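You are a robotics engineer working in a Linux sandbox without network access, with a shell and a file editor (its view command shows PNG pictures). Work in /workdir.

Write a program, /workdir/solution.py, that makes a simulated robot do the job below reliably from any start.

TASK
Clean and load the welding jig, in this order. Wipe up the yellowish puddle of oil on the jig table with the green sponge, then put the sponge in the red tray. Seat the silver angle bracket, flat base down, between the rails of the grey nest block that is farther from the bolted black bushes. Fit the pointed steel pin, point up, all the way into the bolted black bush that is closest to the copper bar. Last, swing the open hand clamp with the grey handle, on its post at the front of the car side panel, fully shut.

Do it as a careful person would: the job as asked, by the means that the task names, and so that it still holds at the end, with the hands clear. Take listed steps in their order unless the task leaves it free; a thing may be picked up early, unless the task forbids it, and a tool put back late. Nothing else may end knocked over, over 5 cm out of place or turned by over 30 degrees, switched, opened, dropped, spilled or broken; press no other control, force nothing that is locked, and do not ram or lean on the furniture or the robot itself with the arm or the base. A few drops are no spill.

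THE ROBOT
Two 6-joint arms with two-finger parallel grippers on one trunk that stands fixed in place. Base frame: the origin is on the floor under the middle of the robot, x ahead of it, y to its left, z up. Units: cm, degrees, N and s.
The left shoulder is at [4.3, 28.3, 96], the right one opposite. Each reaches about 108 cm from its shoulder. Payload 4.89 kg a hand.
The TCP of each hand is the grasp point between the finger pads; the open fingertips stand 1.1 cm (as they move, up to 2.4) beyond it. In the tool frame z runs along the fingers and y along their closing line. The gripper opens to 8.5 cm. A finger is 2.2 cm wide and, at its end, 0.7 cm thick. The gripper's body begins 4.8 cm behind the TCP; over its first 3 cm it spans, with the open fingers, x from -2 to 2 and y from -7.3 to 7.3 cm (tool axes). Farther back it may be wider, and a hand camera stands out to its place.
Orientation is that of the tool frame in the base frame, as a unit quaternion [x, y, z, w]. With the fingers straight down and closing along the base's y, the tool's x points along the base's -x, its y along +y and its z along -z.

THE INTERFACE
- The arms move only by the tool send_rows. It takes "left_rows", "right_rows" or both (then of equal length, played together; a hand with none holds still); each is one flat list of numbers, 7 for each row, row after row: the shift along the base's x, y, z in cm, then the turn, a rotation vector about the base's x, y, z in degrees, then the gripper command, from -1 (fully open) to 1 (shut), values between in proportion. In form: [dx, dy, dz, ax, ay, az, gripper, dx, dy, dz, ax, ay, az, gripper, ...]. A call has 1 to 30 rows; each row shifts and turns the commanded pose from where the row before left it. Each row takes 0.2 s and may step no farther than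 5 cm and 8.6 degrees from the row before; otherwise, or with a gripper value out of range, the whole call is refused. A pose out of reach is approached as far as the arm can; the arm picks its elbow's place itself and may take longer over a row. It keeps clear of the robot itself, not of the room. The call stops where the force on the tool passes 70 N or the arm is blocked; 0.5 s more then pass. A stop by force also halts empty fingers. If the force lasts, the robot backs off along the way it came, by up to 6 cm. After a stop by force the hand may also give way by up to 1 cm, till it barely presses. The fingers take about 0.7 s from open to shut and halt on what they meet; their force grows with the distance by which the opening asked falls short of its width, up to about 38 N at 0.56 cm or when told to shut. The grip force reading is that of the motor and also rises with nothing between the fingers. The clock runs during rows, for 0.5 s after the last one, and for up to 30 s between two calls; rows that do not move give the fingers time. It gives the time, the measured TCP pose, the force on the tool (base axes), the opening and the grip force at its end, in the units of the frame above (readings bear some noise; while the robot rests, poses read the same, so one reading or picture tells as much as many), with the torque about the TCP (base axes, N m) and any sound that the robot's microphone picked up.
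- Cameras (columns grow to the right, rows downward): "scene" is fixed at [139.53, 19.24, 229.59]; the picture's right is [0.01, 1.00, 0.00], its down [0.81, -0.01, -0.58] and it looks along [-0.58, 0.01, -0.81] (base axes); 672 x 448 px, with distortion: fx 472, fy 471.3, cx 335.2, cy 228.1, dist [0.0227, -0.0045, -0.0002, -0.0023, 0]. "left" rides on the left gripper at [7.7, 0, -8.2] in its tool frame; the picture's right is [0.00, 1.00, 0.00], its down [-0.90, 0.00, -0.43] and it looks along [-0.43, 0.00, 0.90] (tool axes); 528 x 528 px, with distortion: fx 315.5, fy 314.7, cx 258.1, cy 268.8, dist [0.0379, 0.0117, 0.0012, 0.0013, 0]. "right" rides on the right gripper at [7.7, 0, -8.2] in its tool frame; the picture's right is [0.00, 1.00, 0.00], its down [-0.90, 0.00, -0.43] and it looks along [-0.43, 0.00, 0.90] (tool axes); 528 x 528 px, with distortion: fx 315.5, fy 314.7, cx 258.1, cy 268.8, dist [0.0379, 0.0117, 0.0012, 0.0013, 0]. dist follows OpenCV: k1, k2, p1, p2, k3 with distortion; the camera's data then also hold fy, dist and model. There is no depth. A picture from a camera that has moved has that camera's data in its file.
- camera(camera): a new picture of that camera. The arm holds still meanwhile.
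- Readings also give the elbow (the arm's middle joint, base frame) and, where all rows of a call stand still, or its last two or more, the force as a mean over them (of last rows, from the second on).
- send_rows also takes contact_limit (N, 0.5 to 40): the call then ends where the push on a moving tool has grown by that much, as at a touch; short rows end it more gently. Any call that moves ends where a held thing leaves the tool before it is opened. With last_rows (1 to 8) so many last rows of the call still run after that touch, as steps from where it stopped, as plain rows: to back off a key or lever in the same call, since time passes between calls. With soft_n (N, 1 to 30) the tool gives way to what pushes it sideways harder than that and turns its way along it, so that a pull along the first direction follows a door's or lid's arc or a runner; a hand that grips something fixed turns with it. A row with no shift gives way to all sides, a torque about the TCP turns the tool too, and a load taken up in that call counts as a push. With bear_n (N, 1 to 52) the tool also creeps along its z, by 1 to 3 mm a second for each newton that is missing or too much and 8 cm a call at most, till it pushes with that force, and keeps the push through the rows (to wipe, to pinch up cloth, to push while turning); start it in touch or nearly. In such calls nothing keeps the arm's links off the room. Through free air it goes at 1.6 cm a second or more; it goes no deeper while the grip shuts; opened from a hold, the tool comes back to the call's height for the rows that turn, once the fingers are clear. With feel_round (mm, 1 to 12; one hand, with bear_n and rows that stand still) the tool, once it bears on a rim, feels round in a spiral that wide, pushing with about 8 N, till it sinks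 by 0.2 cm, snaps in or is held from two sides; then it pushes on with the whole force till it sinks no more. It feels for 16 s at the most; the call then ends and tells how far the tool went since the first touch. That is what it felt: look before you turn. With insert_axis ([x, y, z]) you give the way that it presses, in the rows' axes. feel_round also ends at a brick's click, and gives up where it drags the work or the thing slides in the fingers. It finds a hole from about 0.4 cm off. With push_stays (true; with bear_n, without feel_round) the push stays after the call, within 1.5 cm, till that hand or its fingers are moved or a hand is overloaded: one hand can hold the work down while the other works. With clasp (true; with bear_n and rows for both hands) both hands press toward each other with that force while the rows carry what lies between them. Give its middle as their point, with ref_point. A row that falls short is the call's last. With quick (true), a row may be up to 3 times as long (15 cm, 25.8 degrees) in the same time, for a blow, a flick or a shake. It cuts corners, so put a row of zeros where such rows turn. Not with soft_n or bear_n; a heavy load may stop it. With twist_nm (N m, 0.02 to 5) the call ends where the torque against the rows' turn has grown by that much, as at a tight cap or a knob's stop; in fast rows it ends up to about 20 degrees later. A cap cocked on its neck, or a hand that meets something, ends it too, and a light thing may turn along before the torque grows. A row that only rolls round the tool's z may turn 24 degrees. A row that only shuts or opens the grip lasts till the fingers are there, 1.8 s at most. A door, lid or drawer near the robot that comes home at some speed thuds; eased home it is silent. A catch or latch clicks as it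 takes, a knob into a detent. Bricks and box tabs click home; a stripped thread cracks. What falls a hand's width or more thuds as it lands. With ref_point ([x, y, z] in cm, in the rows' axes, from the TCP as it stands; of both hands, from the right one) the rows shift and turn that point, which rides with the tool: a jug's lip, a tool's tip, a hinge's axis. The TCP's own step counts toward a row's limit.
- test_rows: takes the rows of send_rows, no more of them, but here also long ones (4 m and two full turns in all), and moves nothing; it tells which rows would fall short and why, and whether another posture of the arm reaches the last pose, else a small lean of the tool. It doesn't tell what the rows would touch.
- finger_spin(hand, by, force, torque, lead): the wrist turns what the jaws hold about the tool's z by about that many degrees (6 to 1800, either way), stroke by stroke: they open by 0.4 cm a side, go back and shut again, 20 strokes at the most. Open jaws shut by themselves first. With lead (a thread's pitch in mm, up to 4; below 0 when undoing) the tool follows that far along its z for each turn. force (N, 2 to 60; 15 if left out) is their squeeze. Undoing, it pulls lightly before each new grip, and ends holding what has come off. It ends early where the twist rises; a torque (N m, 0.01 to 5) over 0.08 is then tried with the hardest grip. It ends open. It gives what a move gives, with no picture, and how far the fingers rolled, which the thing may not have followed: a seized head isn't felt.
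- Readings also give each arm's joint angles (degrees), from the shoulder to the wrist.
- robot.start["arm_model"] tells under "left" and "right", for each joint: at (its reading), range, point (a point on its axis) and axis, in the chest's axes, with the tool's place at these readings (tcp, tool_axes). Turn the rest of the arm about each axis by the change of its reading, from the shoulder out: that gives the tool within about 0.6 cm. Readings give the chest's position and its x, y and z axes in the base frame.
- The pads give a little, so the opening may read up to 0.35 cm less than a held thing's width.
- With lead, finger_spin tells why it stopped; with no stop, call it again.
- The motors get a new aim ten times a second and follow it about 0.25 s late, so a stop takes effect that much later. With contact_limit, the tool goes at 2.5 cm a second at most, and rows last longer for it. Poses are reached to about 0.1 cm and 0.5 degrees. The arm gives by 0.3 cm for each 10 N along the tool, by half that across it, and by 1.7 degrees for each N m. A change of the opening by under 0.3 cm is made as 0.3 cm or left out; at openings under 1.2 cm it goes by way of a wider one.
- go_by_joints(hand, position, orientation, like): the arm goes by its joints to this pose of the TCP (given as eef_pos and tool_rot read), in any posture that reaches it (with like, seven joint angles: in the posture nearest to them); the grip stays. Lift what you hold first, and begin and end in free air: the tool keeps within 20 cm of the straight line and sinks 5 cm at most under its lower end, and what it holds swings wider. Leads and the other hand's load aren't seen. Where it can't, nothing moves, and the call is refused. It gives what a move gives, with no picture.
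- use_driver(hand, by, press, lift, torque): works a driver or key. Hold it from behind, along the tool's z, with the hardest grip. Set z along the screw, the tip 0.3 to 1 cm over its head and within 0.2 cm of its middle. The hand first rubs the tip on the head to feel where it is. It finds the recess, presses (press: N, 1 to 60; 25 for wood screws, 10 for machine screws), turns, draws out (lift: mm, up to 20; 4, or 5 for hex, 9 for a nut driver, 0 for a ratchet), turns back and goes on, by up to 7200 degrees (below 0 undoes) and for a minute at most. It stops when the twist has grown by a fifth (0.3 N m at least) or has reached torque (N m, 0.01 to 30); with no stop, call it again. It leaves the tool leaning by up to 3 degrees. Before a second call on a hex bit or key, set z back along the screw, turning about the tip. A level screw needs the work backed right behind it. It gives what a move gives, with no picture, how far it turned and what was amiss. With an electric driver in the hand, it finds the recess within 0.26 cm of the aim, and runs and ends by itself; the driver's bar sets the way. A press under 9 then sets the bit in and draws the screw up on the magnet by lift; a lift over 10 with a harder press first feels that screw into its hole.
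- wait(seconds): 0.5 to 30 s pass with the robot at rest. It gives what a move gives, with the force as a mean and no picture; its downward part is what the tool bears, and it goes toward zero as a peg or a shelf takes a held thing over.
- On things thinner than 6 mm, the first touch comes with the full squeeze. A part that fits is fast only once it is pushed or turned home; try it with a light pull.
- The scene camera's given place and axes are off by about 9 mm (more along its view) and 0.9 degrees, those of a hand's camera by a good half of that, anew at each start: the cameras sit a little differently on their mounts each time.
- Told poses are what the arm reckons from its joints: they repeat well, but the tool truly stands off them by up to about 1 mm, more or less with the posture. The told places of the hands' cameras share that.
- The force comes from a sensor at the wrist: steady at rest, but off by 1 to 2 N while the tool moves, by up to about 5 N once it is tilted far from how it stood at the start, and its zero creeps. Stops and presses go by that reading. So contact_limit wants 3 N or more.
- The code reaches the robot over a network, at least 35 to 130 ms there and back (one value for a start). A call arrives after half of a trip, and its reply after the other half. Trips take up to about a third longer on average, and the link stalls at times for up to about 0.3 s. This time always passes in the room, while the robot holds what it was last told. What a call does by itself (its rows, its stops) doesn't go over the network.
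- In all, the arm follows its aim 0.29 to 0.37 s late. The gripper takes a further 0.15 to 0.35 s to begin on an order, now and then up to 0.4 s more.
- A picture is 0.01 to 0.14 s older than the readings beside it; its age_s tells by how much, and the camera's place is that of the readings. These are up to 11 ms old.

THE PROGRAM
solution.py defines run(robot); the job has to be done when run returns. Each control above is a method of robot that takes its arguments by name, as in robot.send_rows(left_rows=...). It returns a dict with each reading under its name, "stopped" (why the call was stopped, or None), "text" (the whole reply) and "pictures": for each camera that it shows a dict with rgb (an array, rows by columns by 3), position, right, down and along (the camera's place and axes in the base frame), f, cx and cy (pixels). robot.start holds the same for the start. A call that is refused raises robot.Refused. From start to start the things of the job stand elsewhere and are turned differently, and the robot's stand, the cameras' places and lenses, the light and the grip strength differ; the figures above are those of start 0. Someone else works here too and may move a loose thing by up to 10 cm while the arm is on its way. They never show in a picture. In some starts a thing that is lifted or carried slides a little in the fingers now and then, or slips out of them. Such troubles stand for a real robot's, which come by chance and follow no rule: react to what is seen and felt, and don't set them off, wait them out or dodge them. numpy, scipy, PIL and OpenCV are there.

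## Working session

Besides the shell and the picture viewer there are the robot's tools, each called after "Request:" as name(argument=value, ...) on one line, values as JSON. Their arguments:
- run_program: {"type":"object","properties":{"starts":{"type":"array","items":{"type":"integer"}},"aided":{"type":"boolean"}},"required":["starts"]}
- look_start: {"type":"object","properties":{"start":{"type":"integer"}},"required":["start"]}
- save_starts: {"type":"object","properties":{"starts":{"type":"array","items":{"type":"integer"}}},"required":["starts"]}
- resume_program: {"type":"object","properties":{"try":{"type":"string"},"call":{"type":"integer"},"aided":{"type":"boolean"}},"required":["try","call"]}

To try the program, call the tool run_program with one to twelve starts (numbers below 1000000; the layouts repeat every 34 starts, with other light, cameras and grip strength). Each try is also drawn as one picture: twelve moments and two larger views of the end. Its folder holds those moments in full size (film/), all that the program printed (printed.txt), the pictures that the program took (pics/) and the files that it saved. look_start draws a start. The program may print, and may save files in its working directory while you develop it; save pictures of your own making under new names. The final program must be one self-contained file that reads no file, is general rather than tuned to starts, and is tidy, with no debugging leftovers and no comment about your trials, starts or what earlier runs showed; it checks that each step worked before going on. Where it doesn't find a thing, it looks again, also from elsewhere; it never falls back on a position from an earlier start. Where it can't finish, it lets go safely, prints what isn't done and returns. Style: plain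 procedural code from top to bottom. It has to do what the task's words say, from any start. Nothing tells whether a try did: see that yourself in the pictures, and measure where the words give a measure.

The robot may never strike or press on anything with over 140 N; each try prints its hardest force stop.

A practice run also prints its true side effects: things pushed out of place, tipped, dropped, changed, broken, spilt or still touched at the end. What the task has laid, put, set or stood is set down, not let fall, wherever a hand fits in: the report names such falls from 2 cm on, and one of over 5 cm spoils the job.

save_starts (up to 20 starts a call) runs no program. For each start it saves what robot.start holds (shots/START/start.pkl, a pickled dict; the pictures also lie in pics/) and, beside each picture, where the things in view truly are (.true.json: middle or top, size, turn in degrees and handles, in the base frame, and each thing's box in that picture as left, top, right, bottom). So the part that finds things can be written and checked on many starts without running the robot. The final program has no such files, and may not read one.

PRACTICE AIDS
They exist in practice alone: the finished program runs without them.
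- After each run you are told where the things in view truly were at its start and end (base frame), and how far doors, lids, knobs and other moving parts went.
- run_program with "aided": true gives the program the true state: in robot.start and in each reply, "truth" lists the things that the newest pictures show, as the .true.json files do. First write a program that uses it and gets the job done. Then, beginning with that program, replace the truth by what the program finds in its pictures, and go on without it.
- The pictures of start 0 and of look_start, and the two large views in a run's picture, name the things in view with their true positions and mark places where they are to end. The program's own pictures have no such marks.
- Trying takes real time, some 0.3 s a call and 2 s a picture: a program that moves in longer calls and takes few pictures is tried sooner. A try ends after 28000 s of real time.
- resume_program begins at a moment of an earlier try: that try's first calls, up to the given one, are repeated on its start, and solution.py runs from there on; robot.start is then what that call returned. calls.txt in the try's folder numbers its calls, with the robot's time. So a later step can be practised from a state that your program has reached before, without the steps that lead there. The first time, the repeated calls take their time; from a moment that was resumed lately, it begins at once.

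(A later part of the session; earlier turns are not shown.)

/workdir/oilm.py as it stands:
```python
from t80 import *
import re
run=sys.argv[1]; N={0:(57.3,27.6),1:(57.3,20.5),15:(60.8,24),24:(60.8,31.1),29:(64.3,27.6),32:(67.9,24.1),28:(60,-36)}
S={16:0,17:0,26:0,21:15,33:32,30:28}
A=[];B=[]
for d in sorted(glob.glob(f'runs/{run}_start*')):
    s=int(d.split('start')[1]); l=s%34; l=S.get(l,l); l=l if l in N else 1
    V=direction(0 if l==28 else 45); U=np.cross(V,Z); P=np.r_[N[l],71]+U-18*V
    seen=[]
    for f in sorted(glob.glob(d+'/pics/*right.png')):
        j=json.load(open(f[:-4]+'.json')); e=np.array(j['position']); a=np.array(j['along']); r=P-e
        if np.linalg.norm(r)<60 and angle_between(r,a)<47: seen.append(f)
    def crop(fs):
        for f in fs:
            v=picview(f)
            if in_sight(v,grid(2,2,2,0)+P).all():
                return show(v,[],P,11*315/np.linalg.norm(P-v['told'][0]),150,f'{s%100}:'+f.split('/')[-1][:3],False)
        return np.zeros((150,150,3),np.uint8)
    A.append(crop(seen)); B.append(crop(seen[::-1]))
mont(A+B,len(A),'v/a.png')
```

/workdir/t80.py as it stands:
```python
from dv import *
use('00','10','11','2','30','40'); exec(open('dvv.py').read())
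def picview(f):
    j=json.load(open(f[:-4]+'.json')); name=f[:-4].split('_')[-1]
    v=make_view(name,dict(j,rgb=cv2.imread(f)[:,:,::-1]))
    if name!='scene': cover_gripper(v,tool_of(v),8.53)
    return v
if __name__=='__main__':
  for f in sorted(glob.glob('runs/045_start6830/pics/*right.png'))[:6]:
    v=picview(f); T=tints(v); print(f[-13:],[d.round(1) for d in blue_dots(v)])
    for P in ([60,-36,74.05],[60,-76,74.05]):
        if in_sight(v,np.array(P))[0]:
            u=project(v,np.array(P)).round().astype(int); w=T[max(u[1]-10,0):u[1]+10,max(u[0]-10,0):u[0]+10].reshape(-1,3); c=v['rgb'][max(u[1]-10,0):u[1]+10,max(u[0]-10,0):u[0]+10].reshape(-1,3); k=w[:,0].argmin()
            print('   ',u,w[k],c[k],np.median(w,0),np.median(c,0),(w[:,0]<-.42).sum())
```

View /workdir/v/a.png

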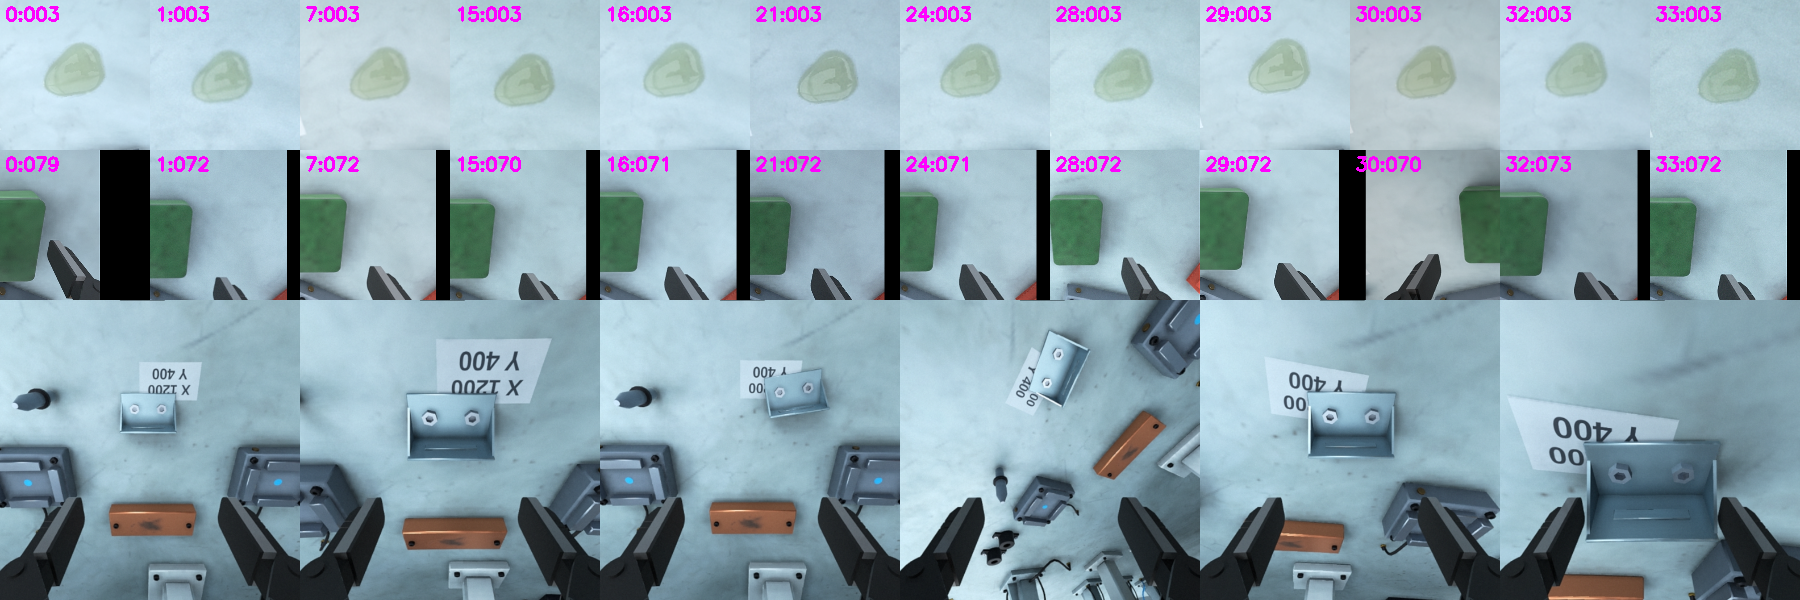

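Request:
run_program(starts=[20429,30602,30609,30612,30617,30624,30626,30628,30629,30632,30621,30631])

```text
start 20429: the program ran to its end; ended at 255 s after 181 calls; force stops 0; side effects: none; picture: runs/054_start20429/film.png
truly, at the start (base frame, cm): scouring sponge middle [60.8, -5.7, 72.6]; shim tray middle [36.1, 33.2, 72.5], turned -45.0 degrees; gusset bracket middle [71.4, 4.9, 72.8], turned -45.0 degrees; left bracket nest top [64.3, 27.6, 74.0], turned -45.0 degrees; locating pin middle [79.9, -6.4, 75.0], turned -45.0 degrees; left pin bush top [102.5, -13.4, 71.0], turned -45.0 degrees; front middle hand clamp middle [52.3, 55.1, 125.0], turned to 75.0 degrees (shut 0.0, open 75.0)
truly, at the end (base frame, cm): scouring sponge middle [36.2, 33.1, 73.0]; shim tray middle [36.1, 33.2, 72.5], turned -45.0 degrees; gusset bracket middle [64.4, 27.6, 75.8], turned -45.0 degrees; left bracket nest top [64.3, 27.6, 74.0], turned -45.0 degrees; locating pin middle [102.6, -13.5, 75.0], turned -75.0 degrees; left pin bush top [102.5, -13.4, 71.0], turned -45.0 degrees; front middle hand clamp middle [57.5, 60.3, 119.5], turned to -0.0 degrees (shut 0.0, open 75.0)
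truly, parts that move: front middle hand clamp turns from 0 (shut) to 75 (open) degrees: 75 at the start, -0 to 75 on the way, -0 at the end; front left hand clamp turns from 0 (shut) to 75 (open) degrees: -0 at the start, -0 to -0 on the way, -0 at the end
Beginning anew: the bracket has been moved.
The job is done.

start 30602: the program ran to its end; ended at 224 s after 165 calls; force stops 0; side effects: none; picture: runs/054_start30602/film.png
truly, at the start (base frame, cm): scouring sponge middle [53.7, -12.7, 72.6]; shim tray middle [29.0, 26.2, 72.5], turned -45.0 degrees; gusset bracket middle [64.3, -2.1, 72.8], turned -45.0 degrees; left bracket nest top [57.3, 20.5, 74.0], turned -45.0 degrees; locating pin middle [72.8, -13.4, 75.0], turned -45.0 degrees; left pin bush top [95.5, -20.5, 71.0], turned -45.0 degrees; front middle hand clamp middle [45.2, 48.1, 125.0], turned to 75.0 degrees (shut 0.0, open 75.0)
truly, at the end (base frame, cm): scouring sponge middle [29.1, 26.0, 73.0]; shim tray middle [29.0, 26.2, 72.5], turned -45.0 degrees; gusset bracket middle [57.3, 20.5, 75.8], turned -45.0 degrees; left bracket nest top [57.3, 20.5, 74.0], turned -45.0 degrees; locating pin middle [95.5, -20.5, 75.0], turned -46.0 degrees; left pin bush top [95.5, -20.5, 71.0], turned -45.0 degrees; front middle hand clamp middle [50.4, 53.2, 119.5], turned to -0.0 degrees (shut 0.0, open 75.0)
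truly, parts that move: front middle hand clamp turns from 0 (shut) to 75 (open) degrees: 75 at the start, -0 to 75 on the way, -0 at the end; front left hand clamp turns from 0 (shut) to 75 (open) degrees: -0 at the start, -0 to -0 on the way, -0 at the end
The job is done.

start 30609: the program ran to its end; ended at 222 s after 169 calls; force stops 0; side effects: none; picture: runs/054_start30609/film.png
truly, at the start (base frame, cm): scouring sponge middle [53.7, -12.7, 72.6]; shim tray middle [29.0, 26.2, 72.5], turned -45.0 degrees; gusset bracket middle [64.3, -2.1, 72.8], turned -45.0 degrees; left bracket nest top [57.3, 20.5, 74.0], turned -45.0 degrees; locating pin middle [72.8, -13.4, 75.0], turned -45.0 degrees; left pin bush top [95.5, -20.5, 71.0], turned -45.0 degrees; front middle hand clamp middle [45.2, 48.1, 125.0], turned to 75.0 degrees (shut 0.0, open 75.0)
truly, at the end (base frame, cm): scouring sponge middle [29.2, 26.2, 73.0]; shim tray middle [29.0, 26.2, 72.5], turned -45.0 degrees; gusset bracket middle [57.3, 20.5, 75.8], turned -45.0 degrees; left bracket nest top [57.3, 20.5, 74.0], turned -45.0 degrees; locating pin middle [95.4, -20.4, 75.0], turned -48.0 degrees; left pin bush top [95.5, -20.5, 71.0], turned -45.0 degrees; front middle hand clamp middle [50.4, 53.2, 119.5], turned to -0.0 degrees (shut 0.0, open 75.0)
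truly, parts that move: front middle hand clamp turns from 0 (shut) to 75 (open) degrees: 75 at the start, -0 to 75 on the way, -0 at the end; front left hand clamp turns from 0 (shut) to 75 (open) degrees: -0 at the start, -0 to -0 on the way, -0 at the end
The job is done.

start 30612: the program ran to its end; ended at 221 s after 164 calls; force stops 0; side effects: none; picture: runs/054_start30612/film.png
truly, at the start (base frame, cm): scouring sponge middle [53.7, -12.7, 72.6]; shim tray middle [29.0, 26.2, 72.5], turned -45.0 degrees; gusset bracket middle [64.3, -2.1, 72.8], turned -45.0 degrees; left bracket nest top [57.3, 20.5, 74.0], turned -45.0 degrees; locating pin middle [72.8, -13.4, 75.0], turned -45.0 degrees; left pin bush top [95.5, -20.5, 71.0], turned -45.0 degrees; front middle hand clamp middle [45.2, 48.1, 125.0], turned to 75.0 degrees (shut 0.0, open 75.0)
truly, at the end (base frame, cm): scouring sponge middle [29.2, 26.3, 73.0]; shim tray middle [29.0, 26.2, 72.5], turned -45.0 degrees; gusset bracket middle [57.4, 20.5, 75.8], turned -45.0 degrees; left bracket nest top [57.3, 20.5, 74.0], turned -45.0 degrees; locating pin middle [95.5, -20.5, 75.0], turned -50.0 degrees; left pin bush top [95.5, -20.5, 71.0], turned -45.0 degrees; front middle hand clamp middle [50.4, 53.2, 119.5], turned to -0.0 degrees (shut 0.0, open 75.0)
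truly, parts that move: front middle hand clamp turns from 0 (shut) to 75 (open) degrees: 75 at the start, -0 to 75 on the way, -0 at the end; front left hand clamp turns from 0 (shut) to 75 (open) degrees: -0 at the start, -0 to -0 on the way, -0 at the end
The job is done.

start 30617: the program ran to its end; ended at 229 s after 161 calls; force stops 0; side effects: none; picture: runs/054_start30617/film.png
truly, at the start (base frame, cm): scouring sponge middle [53.7, -5.7, 72.6]; shim tray middle [29.0, 33.2, 72.5], turned -45.0 degrees; gusset bracket middle [64.3, 4.9, 72.8], turned -45.0 degrees; left bracket nest top [57.3, 27.6, 74.0], turned -45.0 degrees; locating pin middle [72.8, -6.4, 75.0], turned -45.0 degrees; left pin bush top [95.5, -13.4, 71.0], turned -45.0 degrees; front middle hand clamp middle [45.2, 55.1, 125.0], turned to 75.0 degrees (shut 0.0, open 75.0)
truly, at the end (base frame, cm): scouring sponge middle [29.1, 33.2, 73.0]; shim tray middle [29.0, 33.2, 72.5], turned -45.0 degrees; gusset bracket middle [57.4, 27.6, 75.8], turned -45.0 degrees; left bracket nest top [57.3, 27.6, 74.0], turned -45.0 degrees; locating pin middle [95.5, -13.4, 75.0], turned -45.0 degrees; left pin bush top [95.5, -13.4, 71.0], turned -45.0 degrees; front middle hand clamp middle [50.4, 60.3, 119.5], turned to -0.0 degrees (shut 0.0, open 75.0)
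truly, parts that move: front middle hand clamp turns from 0 (shut) to 75 (open) degrees: 75 at the start, -0 to 75 on the way, -0 at the end; front left hand clamp turns from 0 (shut) to 75 (open) degrees: -0 at the start, -0 to -0 on the way, -0 at the end
The job is done.

start 30624: the program ran to its end; ended at 279 s after 191 calls; force stops 0; side effects: none; picture: runs/054_start30624/film.png
truly, at the start (base frame, cm): scouring sponge middle [57.3, -2.1, 72.6]; shim tray middle [32.5, 36.8, 72.5], turned -45.0 degrees; gusset bracket middle [67.9, 8.5, 72.8], turned -45.0 degrees; left bracket nest top [60.8, 31.1, 74.0], turned -45.0 degrees; locating pin middle [76.4, -2.8, 75.0], turned -45.0 degrees; left pin bush top [99.0, -9.9, 71.0], turned -45.0 degrees; front middle hand clamp middle [48.8, 58.7, 125.0], turned to 75.0 degrees (shut 0.0, open 75.0)
truly, at the end (base frame, cm): scouring sponge middle [32.7, 36.8, 73.0]; shim tray middle [32.5, 36.8, 72.5], turned -45.0 degrees; gusset bracket middle [60.9, 31.2, 75.8], turned -45.0 degrees; left bracket nest top [60.8, 31.1, 74.0], turned -45.0 degrees; locating pin middle [99.0, -9.8, 75.0], turned -45.0 degrees; left pin bush top [99.0, -9.9, 71.0], turned -45.0 degrees; front middle hand clamp middle [53.9, 63.8, 119.5], turned to -0.0 degrees (shut 0.0, open 75.0)
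truly, parts that move: front middle hand clamp turns from 0 (shut) to 75 (open) degrees: 75 at the start, -0 to 75 on the way, -0 at the end; front left hand clamp turns from 0 (shut) to 75 (open) degrees: -0 at the start, -0 to -0 on the way, -0 at the end
Beginning anew: the bracket slipped out of the fingers.
Beginning anew: the bracket has been moved.
The job is done.

start 30626: the program ran to its end; ended at 231 s after 165 calls; force stops 0; side effects: none; picture: runs/054_start30626/film.png
truly, at the start (base frame, cm): scouring sponge middle [53.7, -5.7, 72.6]; shim tray middle [29.0, 33.2, 72.5], turned -45.0 degrees; gusset bracket middle [64.3, 4.9, 72.8], turned -45.0 degrees; left bracket nest top [57.3, 27.6, 74.0], turned -45.0 degrees; locating pin middle [72.8, -6.4, 75.0], turned -45.0 degrees; left pin bush top [95.5, -13.4, 71.0], turned -45.0 degrees; front middle hand clamp middle [45.2, 55.1, 125.0], turned to 75.0 degrees (shut 0.0, open 75.0)
truly, at the end (base frame, cm): scouring sponge middle [29.0, 33.2, 73.0]; shim tray middle [29.0, 33.2, 72.5], turned -45.0 degrees; gusset bracket middle [57.3, 27.6, 75.8], turned -45.0 degrees; left bracket nest top [57.3, 27.6, 74.0], turned -45.0 degrees; locating pin middle [95.4, -13.5, 75.0], turned -45.0 degrees; left pin bush top [95.5, -13.4, 71.0], turned -45.0 degrees; front middle hand clamp middle [50.4, 60.3, 119.5], turned to -0.0 degrees (shut 0.0, open 75.0)
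truly, parts that move: front middle hand clamp turns from 0 (shut) to 75 (open) degrees: 75 at the start, -0 to 75 on the way, -0 at the end; front left hand clamp turns from 0 (shut) to 75 (open) degrees: -0 at the start, -0 to -0 on the way, -0 at the end
The job is done.

start 30628: the program ran to its end; ended at 229 s after 161 calls; force stops 0; side effects: none; picture: runs/054_start30628/film.png
truly, at the start (base frame, cm): scouring sponge middle [34.0, -57.0, 72.6]; shim tray middle [44.0, -12.0, 72.5], turned -90.0 degrees; gusset bracket middle [49.0, -57.0, 72.8], turned -90.0 degrees; left bracket nest top [60.0, -36.0, 74.0], turned -90.0 degrees; locating pin middle [47.0, -71.0, 75.0], turned -90.0 degrees; left pin bush top [58.0, -92.0, 71.0], turned -90.0 degrees; front middle hand clamp middle [71.0, -8.0, 125.0], turned to 75.0 degrees (shut 0.0, open 75.0); front left hand clamp middle [78.4, 29.7, 119.4], turned to -0.0 degrees (shut 0.0, open 75.0)
truly, at the end (base frame, cm): scouring sponge middle [44.0, -11.9, 73.0]; shim tray middle [44.0, -12.0, 72.5], turned -90.0 degrees; gusset bracket middle [59.9, -36.0, 75.8], turned -90.0 degrees; left bracket nest top [60.0, -36.0, 74.0], turned -90.0 degrees; locating pin middle [58.0, -92.0, 75.0], turned -87.0 degrees; left pin bush top [58.0, -92.0, 71.0], turned -90.0 degrees; front middle hand clamp middle [78.3, -8.0, 119.5], turned to -0.0 degrees (shut 0.0, open 75.0); front left hand clamp middle [78.4, 29.7, 119.4], turned to -0.0 degrees (shut 0.0, open 75.0)
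truly, parts that move: front middle hand clamp turns from 0 (shut) to 75 (open) degrees: 75 at the start, -0 to 75 on the way, -0 at the end; front left hand clamp turns from 0 (shut) to 75 (open) degrees: -0 at the start, -0 to -0 on the way, -0 at the end
The job is done.

start 30629: the program ran to its end; ended at 214 s after 164 calls; force stops 0; side effects: none; picture: runs/054_start30629/film.png
truly, at the start (base frame, cm): scouring sponge middle [60.8, -5.7, 72.6]; shim tray middle [36.1, 33.2, 72.5], turned -45.0 degrees; gusset bracket middle [71.4, 4.9, 72.8], turned -45.0 degrees; left bracket nest top [64.3, 27.6, 74.0], turned -45.0 degrees; locating pin middle [79.9, -6.4, 75.0], turned -45.0 degrees; left pin bush top [102.5, -13.4, 71.0], turned -45.0 degrees; front middle hand clamp middle [52.3, 55.1, 125.0], turned to 75.0 degrees (shut 0.0, open 75.0)
truly, at the end (base frame, cm): scouring sponge middle [36.0, 33.1, 73.0]; shim tray middle [36.1, 33.2, 72.5], turned -45.0 degrees; gusset bracket middle [64.4, 27.6, 75.8], turned -45.0 degrees; left bracket nest top [64.3, 27.6, 74.0], turned -45.0 degrees; locating pin middle [102.6, -13.4, 75.0], turned -75.0 degrees; left pin bush top [102.5, -13.4, 71.0], turned -45.0 degrees; front middle hand clamp middle [57.5, 60.3, 119.5], turned to -0.0 degrees (shut 0.0, open 75.0)
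truly, parts that move: front middle hand clamp turns from 0 (shut) to 75 (open) degrees: 75 at the start, -0 to 75 on the way, -0 at the end; front left hand clamp turns from 0 (shut) to 75 (open) degrees: -0 at the start, -0 to -0 on the way, -0 at the end
The job is done.

start 30632: the program ran to its end; ended at 248 s after 165 calls; force stops 0; side effects: none; picture: runs/054_start30632/film.png
truly, at the start (base frame, cm): scouring sponge middle [64.4, -9.2, 72.6]; shim tray middle [39.6, 29.7, 72.5], turned -45.0 degrees; gusset bracket middle [75.0, 1.4, 72.8], turned -45.0 degrees; left bracket nest top [67.9, 24.1, 74.0], turned -45.0 degrees; locating pin middle [83.4, -9.9, 75.0], turned -45.0 degrees; left pin bush top [106.1, -16.9, 71.0], turned -45.0 degrees; front middle hand clamp middle [55.8, 51.6, 125.0], turned to 75.0 degrees (shut 0.0, open 75.0)
truly, at the end (base frame, cm): scouring sponge middle [39.7, 29.9, 73.0]; shim tray middle [39.6, 29.7, 72.5], turned -45.0 degrees; gusset bracket middle [67.8, 24.1, 75.8], turned -45.0 degrees; left bracket nest top [67.9, 24.1, 74.0], turned -45.0 degrees; locating pin middle [106.1, -16.9, 75.0], turned 12.0 degrees; left pin bush top [106.1, -16.9, 71.0], turned -45.0 degrees; front middle hand clamp middle [61.0, 56.8, 119.5], turned to -0.0 degrees (shut 0.0, open 75.0)
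truly, parts that move: front middle hand clamp turns from 0 (shut) to 75 (open) degrees: 75 at the start, -0 to 75 on the way, -0 at the end; front left hand clamp turns from 0 (shut) to 75 (open) degrees: -0 at the start, -0 to -0 on the way, -0 at the end
The job is done.

start 30621: the program ran to its end; ended at 229 s after 163 calls; force stops 0; side effects: none; picture: runs/054_start30621/film.png
truly, at the start (base frame, cm): scouring sponge middle [57.3, -9.2, 72.6]; shim tray middle [32.5, 29.7, 72.5], turned -45.0 degrees; gusset bracket middle [67.9, 1.4, 72.8], turned -45.0 degrees; left bracket nest top [60.8, 24.1, 74.0], turned -45.0 degrees; locating pin middle [76.4, -9.9, 75.0], turned -45.0 degrees; left pin bush top [99.0, -16.9, 71.0], turned -45.0 degrees; front middle hand clamp middle [48.8, 51.6, 125.0], turned to 75.0 degrees (shut 0.0, open 75.0)
truly, at the end (base frame, cm): scouring sponge middle [32.6, 29.8, 73.0]; shim tray middle [32.5, 29.7, 72.5], turned -45.0 degrees; gusset bracket middle [60.9, 24.1, 75.8], turned -44.0 degrees; left bracket nest top [60.8, 24.1, 74.0], turned -45.0 degrees; locating pin middle [99.1, -16.9, 75.0], turned -45.0 degrees; left pin bush top [99.0, -16.9, 71.0], turned -45.0 degrees; front middle hand clamp middle [53.9, 56.8, 119.5], turned to -0.0 degrees (shut 0.0, open 75.0)
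truly, parts that move: front middle hand clamp turns from 0 (shut) to 75 (open) degrees: 75 at the start, -0 to 75 on the way, -0 at the end; front left hand clamp turns from 0 (shut) to 75 (open) degrees: -0 at the start, -0 to -0 on the way, -0 at the end
The job is done.

start 30631: the program ran to its end; ended at 238 s after 165 calls; force stops 0; side effects: none; picture: runs/054_start30631/film.png
truly, at the start (base frame, cm): scouring sponge middle [53.7, -12.7, 72.6]; shim tray middle [29.0, 26.2, 72.5], turned -45.0 degrees; gusset bracket middle [64.3, -2.1, 72.8], turned -45.0 degrees; left bracket nest top [57.3, 20.5, 74.0], turned -45.0 degrees; locating pin middle [72.8, -13.4, 75.0], turned -45.0 degrees; left pin bush top [95.5, -20.5, 71.0], turned -45.0 degrees; front middle hand clamp middle [45.2, 48.1, 125.0], turned to 75.0 degrees (shut 0.0, open 75.0)
truly, at the end (base frame, cm): scouring sponge middle [29.0, 26.2, 73.0]; shim tray middle [29.0, 26.2, 72.5], turned -45.0 degrees; gusset bracket middle [57.4, 20.5, 75.8], turned -45.0 degrees; left bracket nest top [57.3, 20.5, 74.0], turned -45.0 degrees; locating pin middle [95.4, -20.5, 75.0], turned -44.0 degrees; left pin bush top [95.5, -20.5, 71.0], turned -45.0 degrees; front middle hand clamp middle [50.4, 53.2, 119.5], turned to -0.0 degrees (shut 0.0, open 75.0)
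truly, parts that move: front middle hand clamp turns from 0 (shut) to 75 (open) degrees: 75 at the start, -0 to 75 on the way, -0 at the end; front left hand clamp turns from 0 (shut) to 75 (open) degrees: -0 at the start, -0 to -0 on the way, -0 at the end
The job is done.
```

```bash
cd /workdir && python3 oilm.py 054; cmp solution.py final_v11.py && cmp solution.py runs/054_start30631/solution.py && echo same; grep -n -i -E "truth|open\(|pickle|trace|debug|trial|start [0-9]|\.save|imwrite|sleep" solution.py; grep -n "^import\|^from" solution.py; grep -n "print(" solution.py; grep -n "#" solution.py | grep -v -- "------" ; sed -n 1,12p solution.py
```

```text
same
7:import contextlib
8:import itertools
10:import cv2
11:import numpy as np
12:from scipy.optimize import least_squares
13:from scipy.spatial import ConvexHull
14:from scipy.spatial.transform import Rotation
1366:    print(f"Beginning anew: {mishap}.")
1978:        print(f"Trying again: {trouble}.")
1998:        print("The job is done.")
2000:        print(f"Stopped: {trouble}. Not done: {', '.join(to_do)}.")
245:SLOPE_UNIT = np.float32(1 / 128)  # The maps of a picture are kept as small integers, to spare memory.
957:# Shares of a thing's outline that have to show: for a sighting, to go by it, and to look no further.
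1532:        move(hand, shifted(state["aims"][hand], 2.5 * Z), 0.3)  # The robot may report the pin as lost here.
1693:        # The fingers stay high: deep in the tray they would wedge between its walls as they open.
"""Clean and load the welding jig: wipe the oil, seat the bracket, fit the pin, shut the clamp.

Lengths are in cm, angles in degrees, places in the robot's base frame. A pose is a pair
(position, rotation matrix). Things are found by fitting the edges of simple solid models
to the camera pictures.
"""
import contextlib
import itertools

import cv2
import numpy as np
from scipy.optimize import least_squares
```

View /workdir/v/a.png

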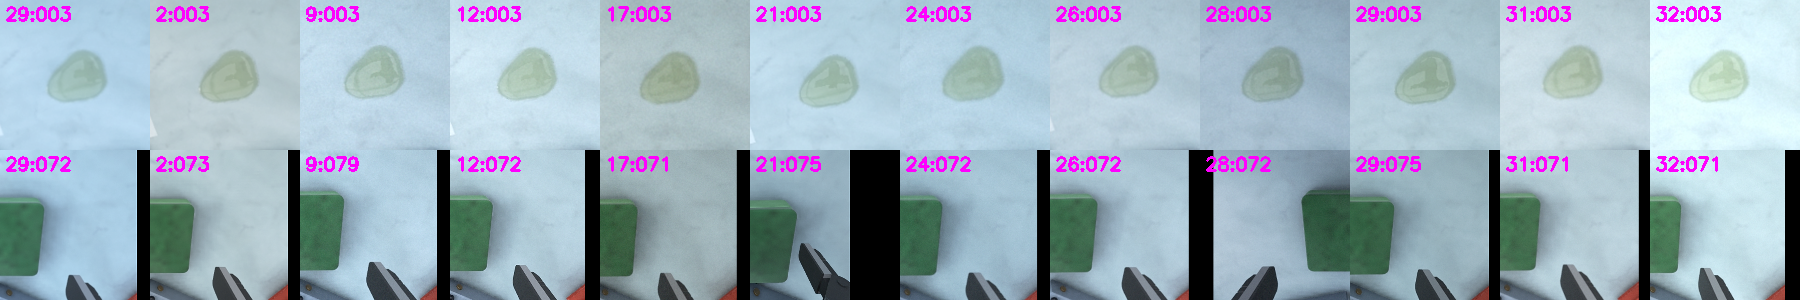

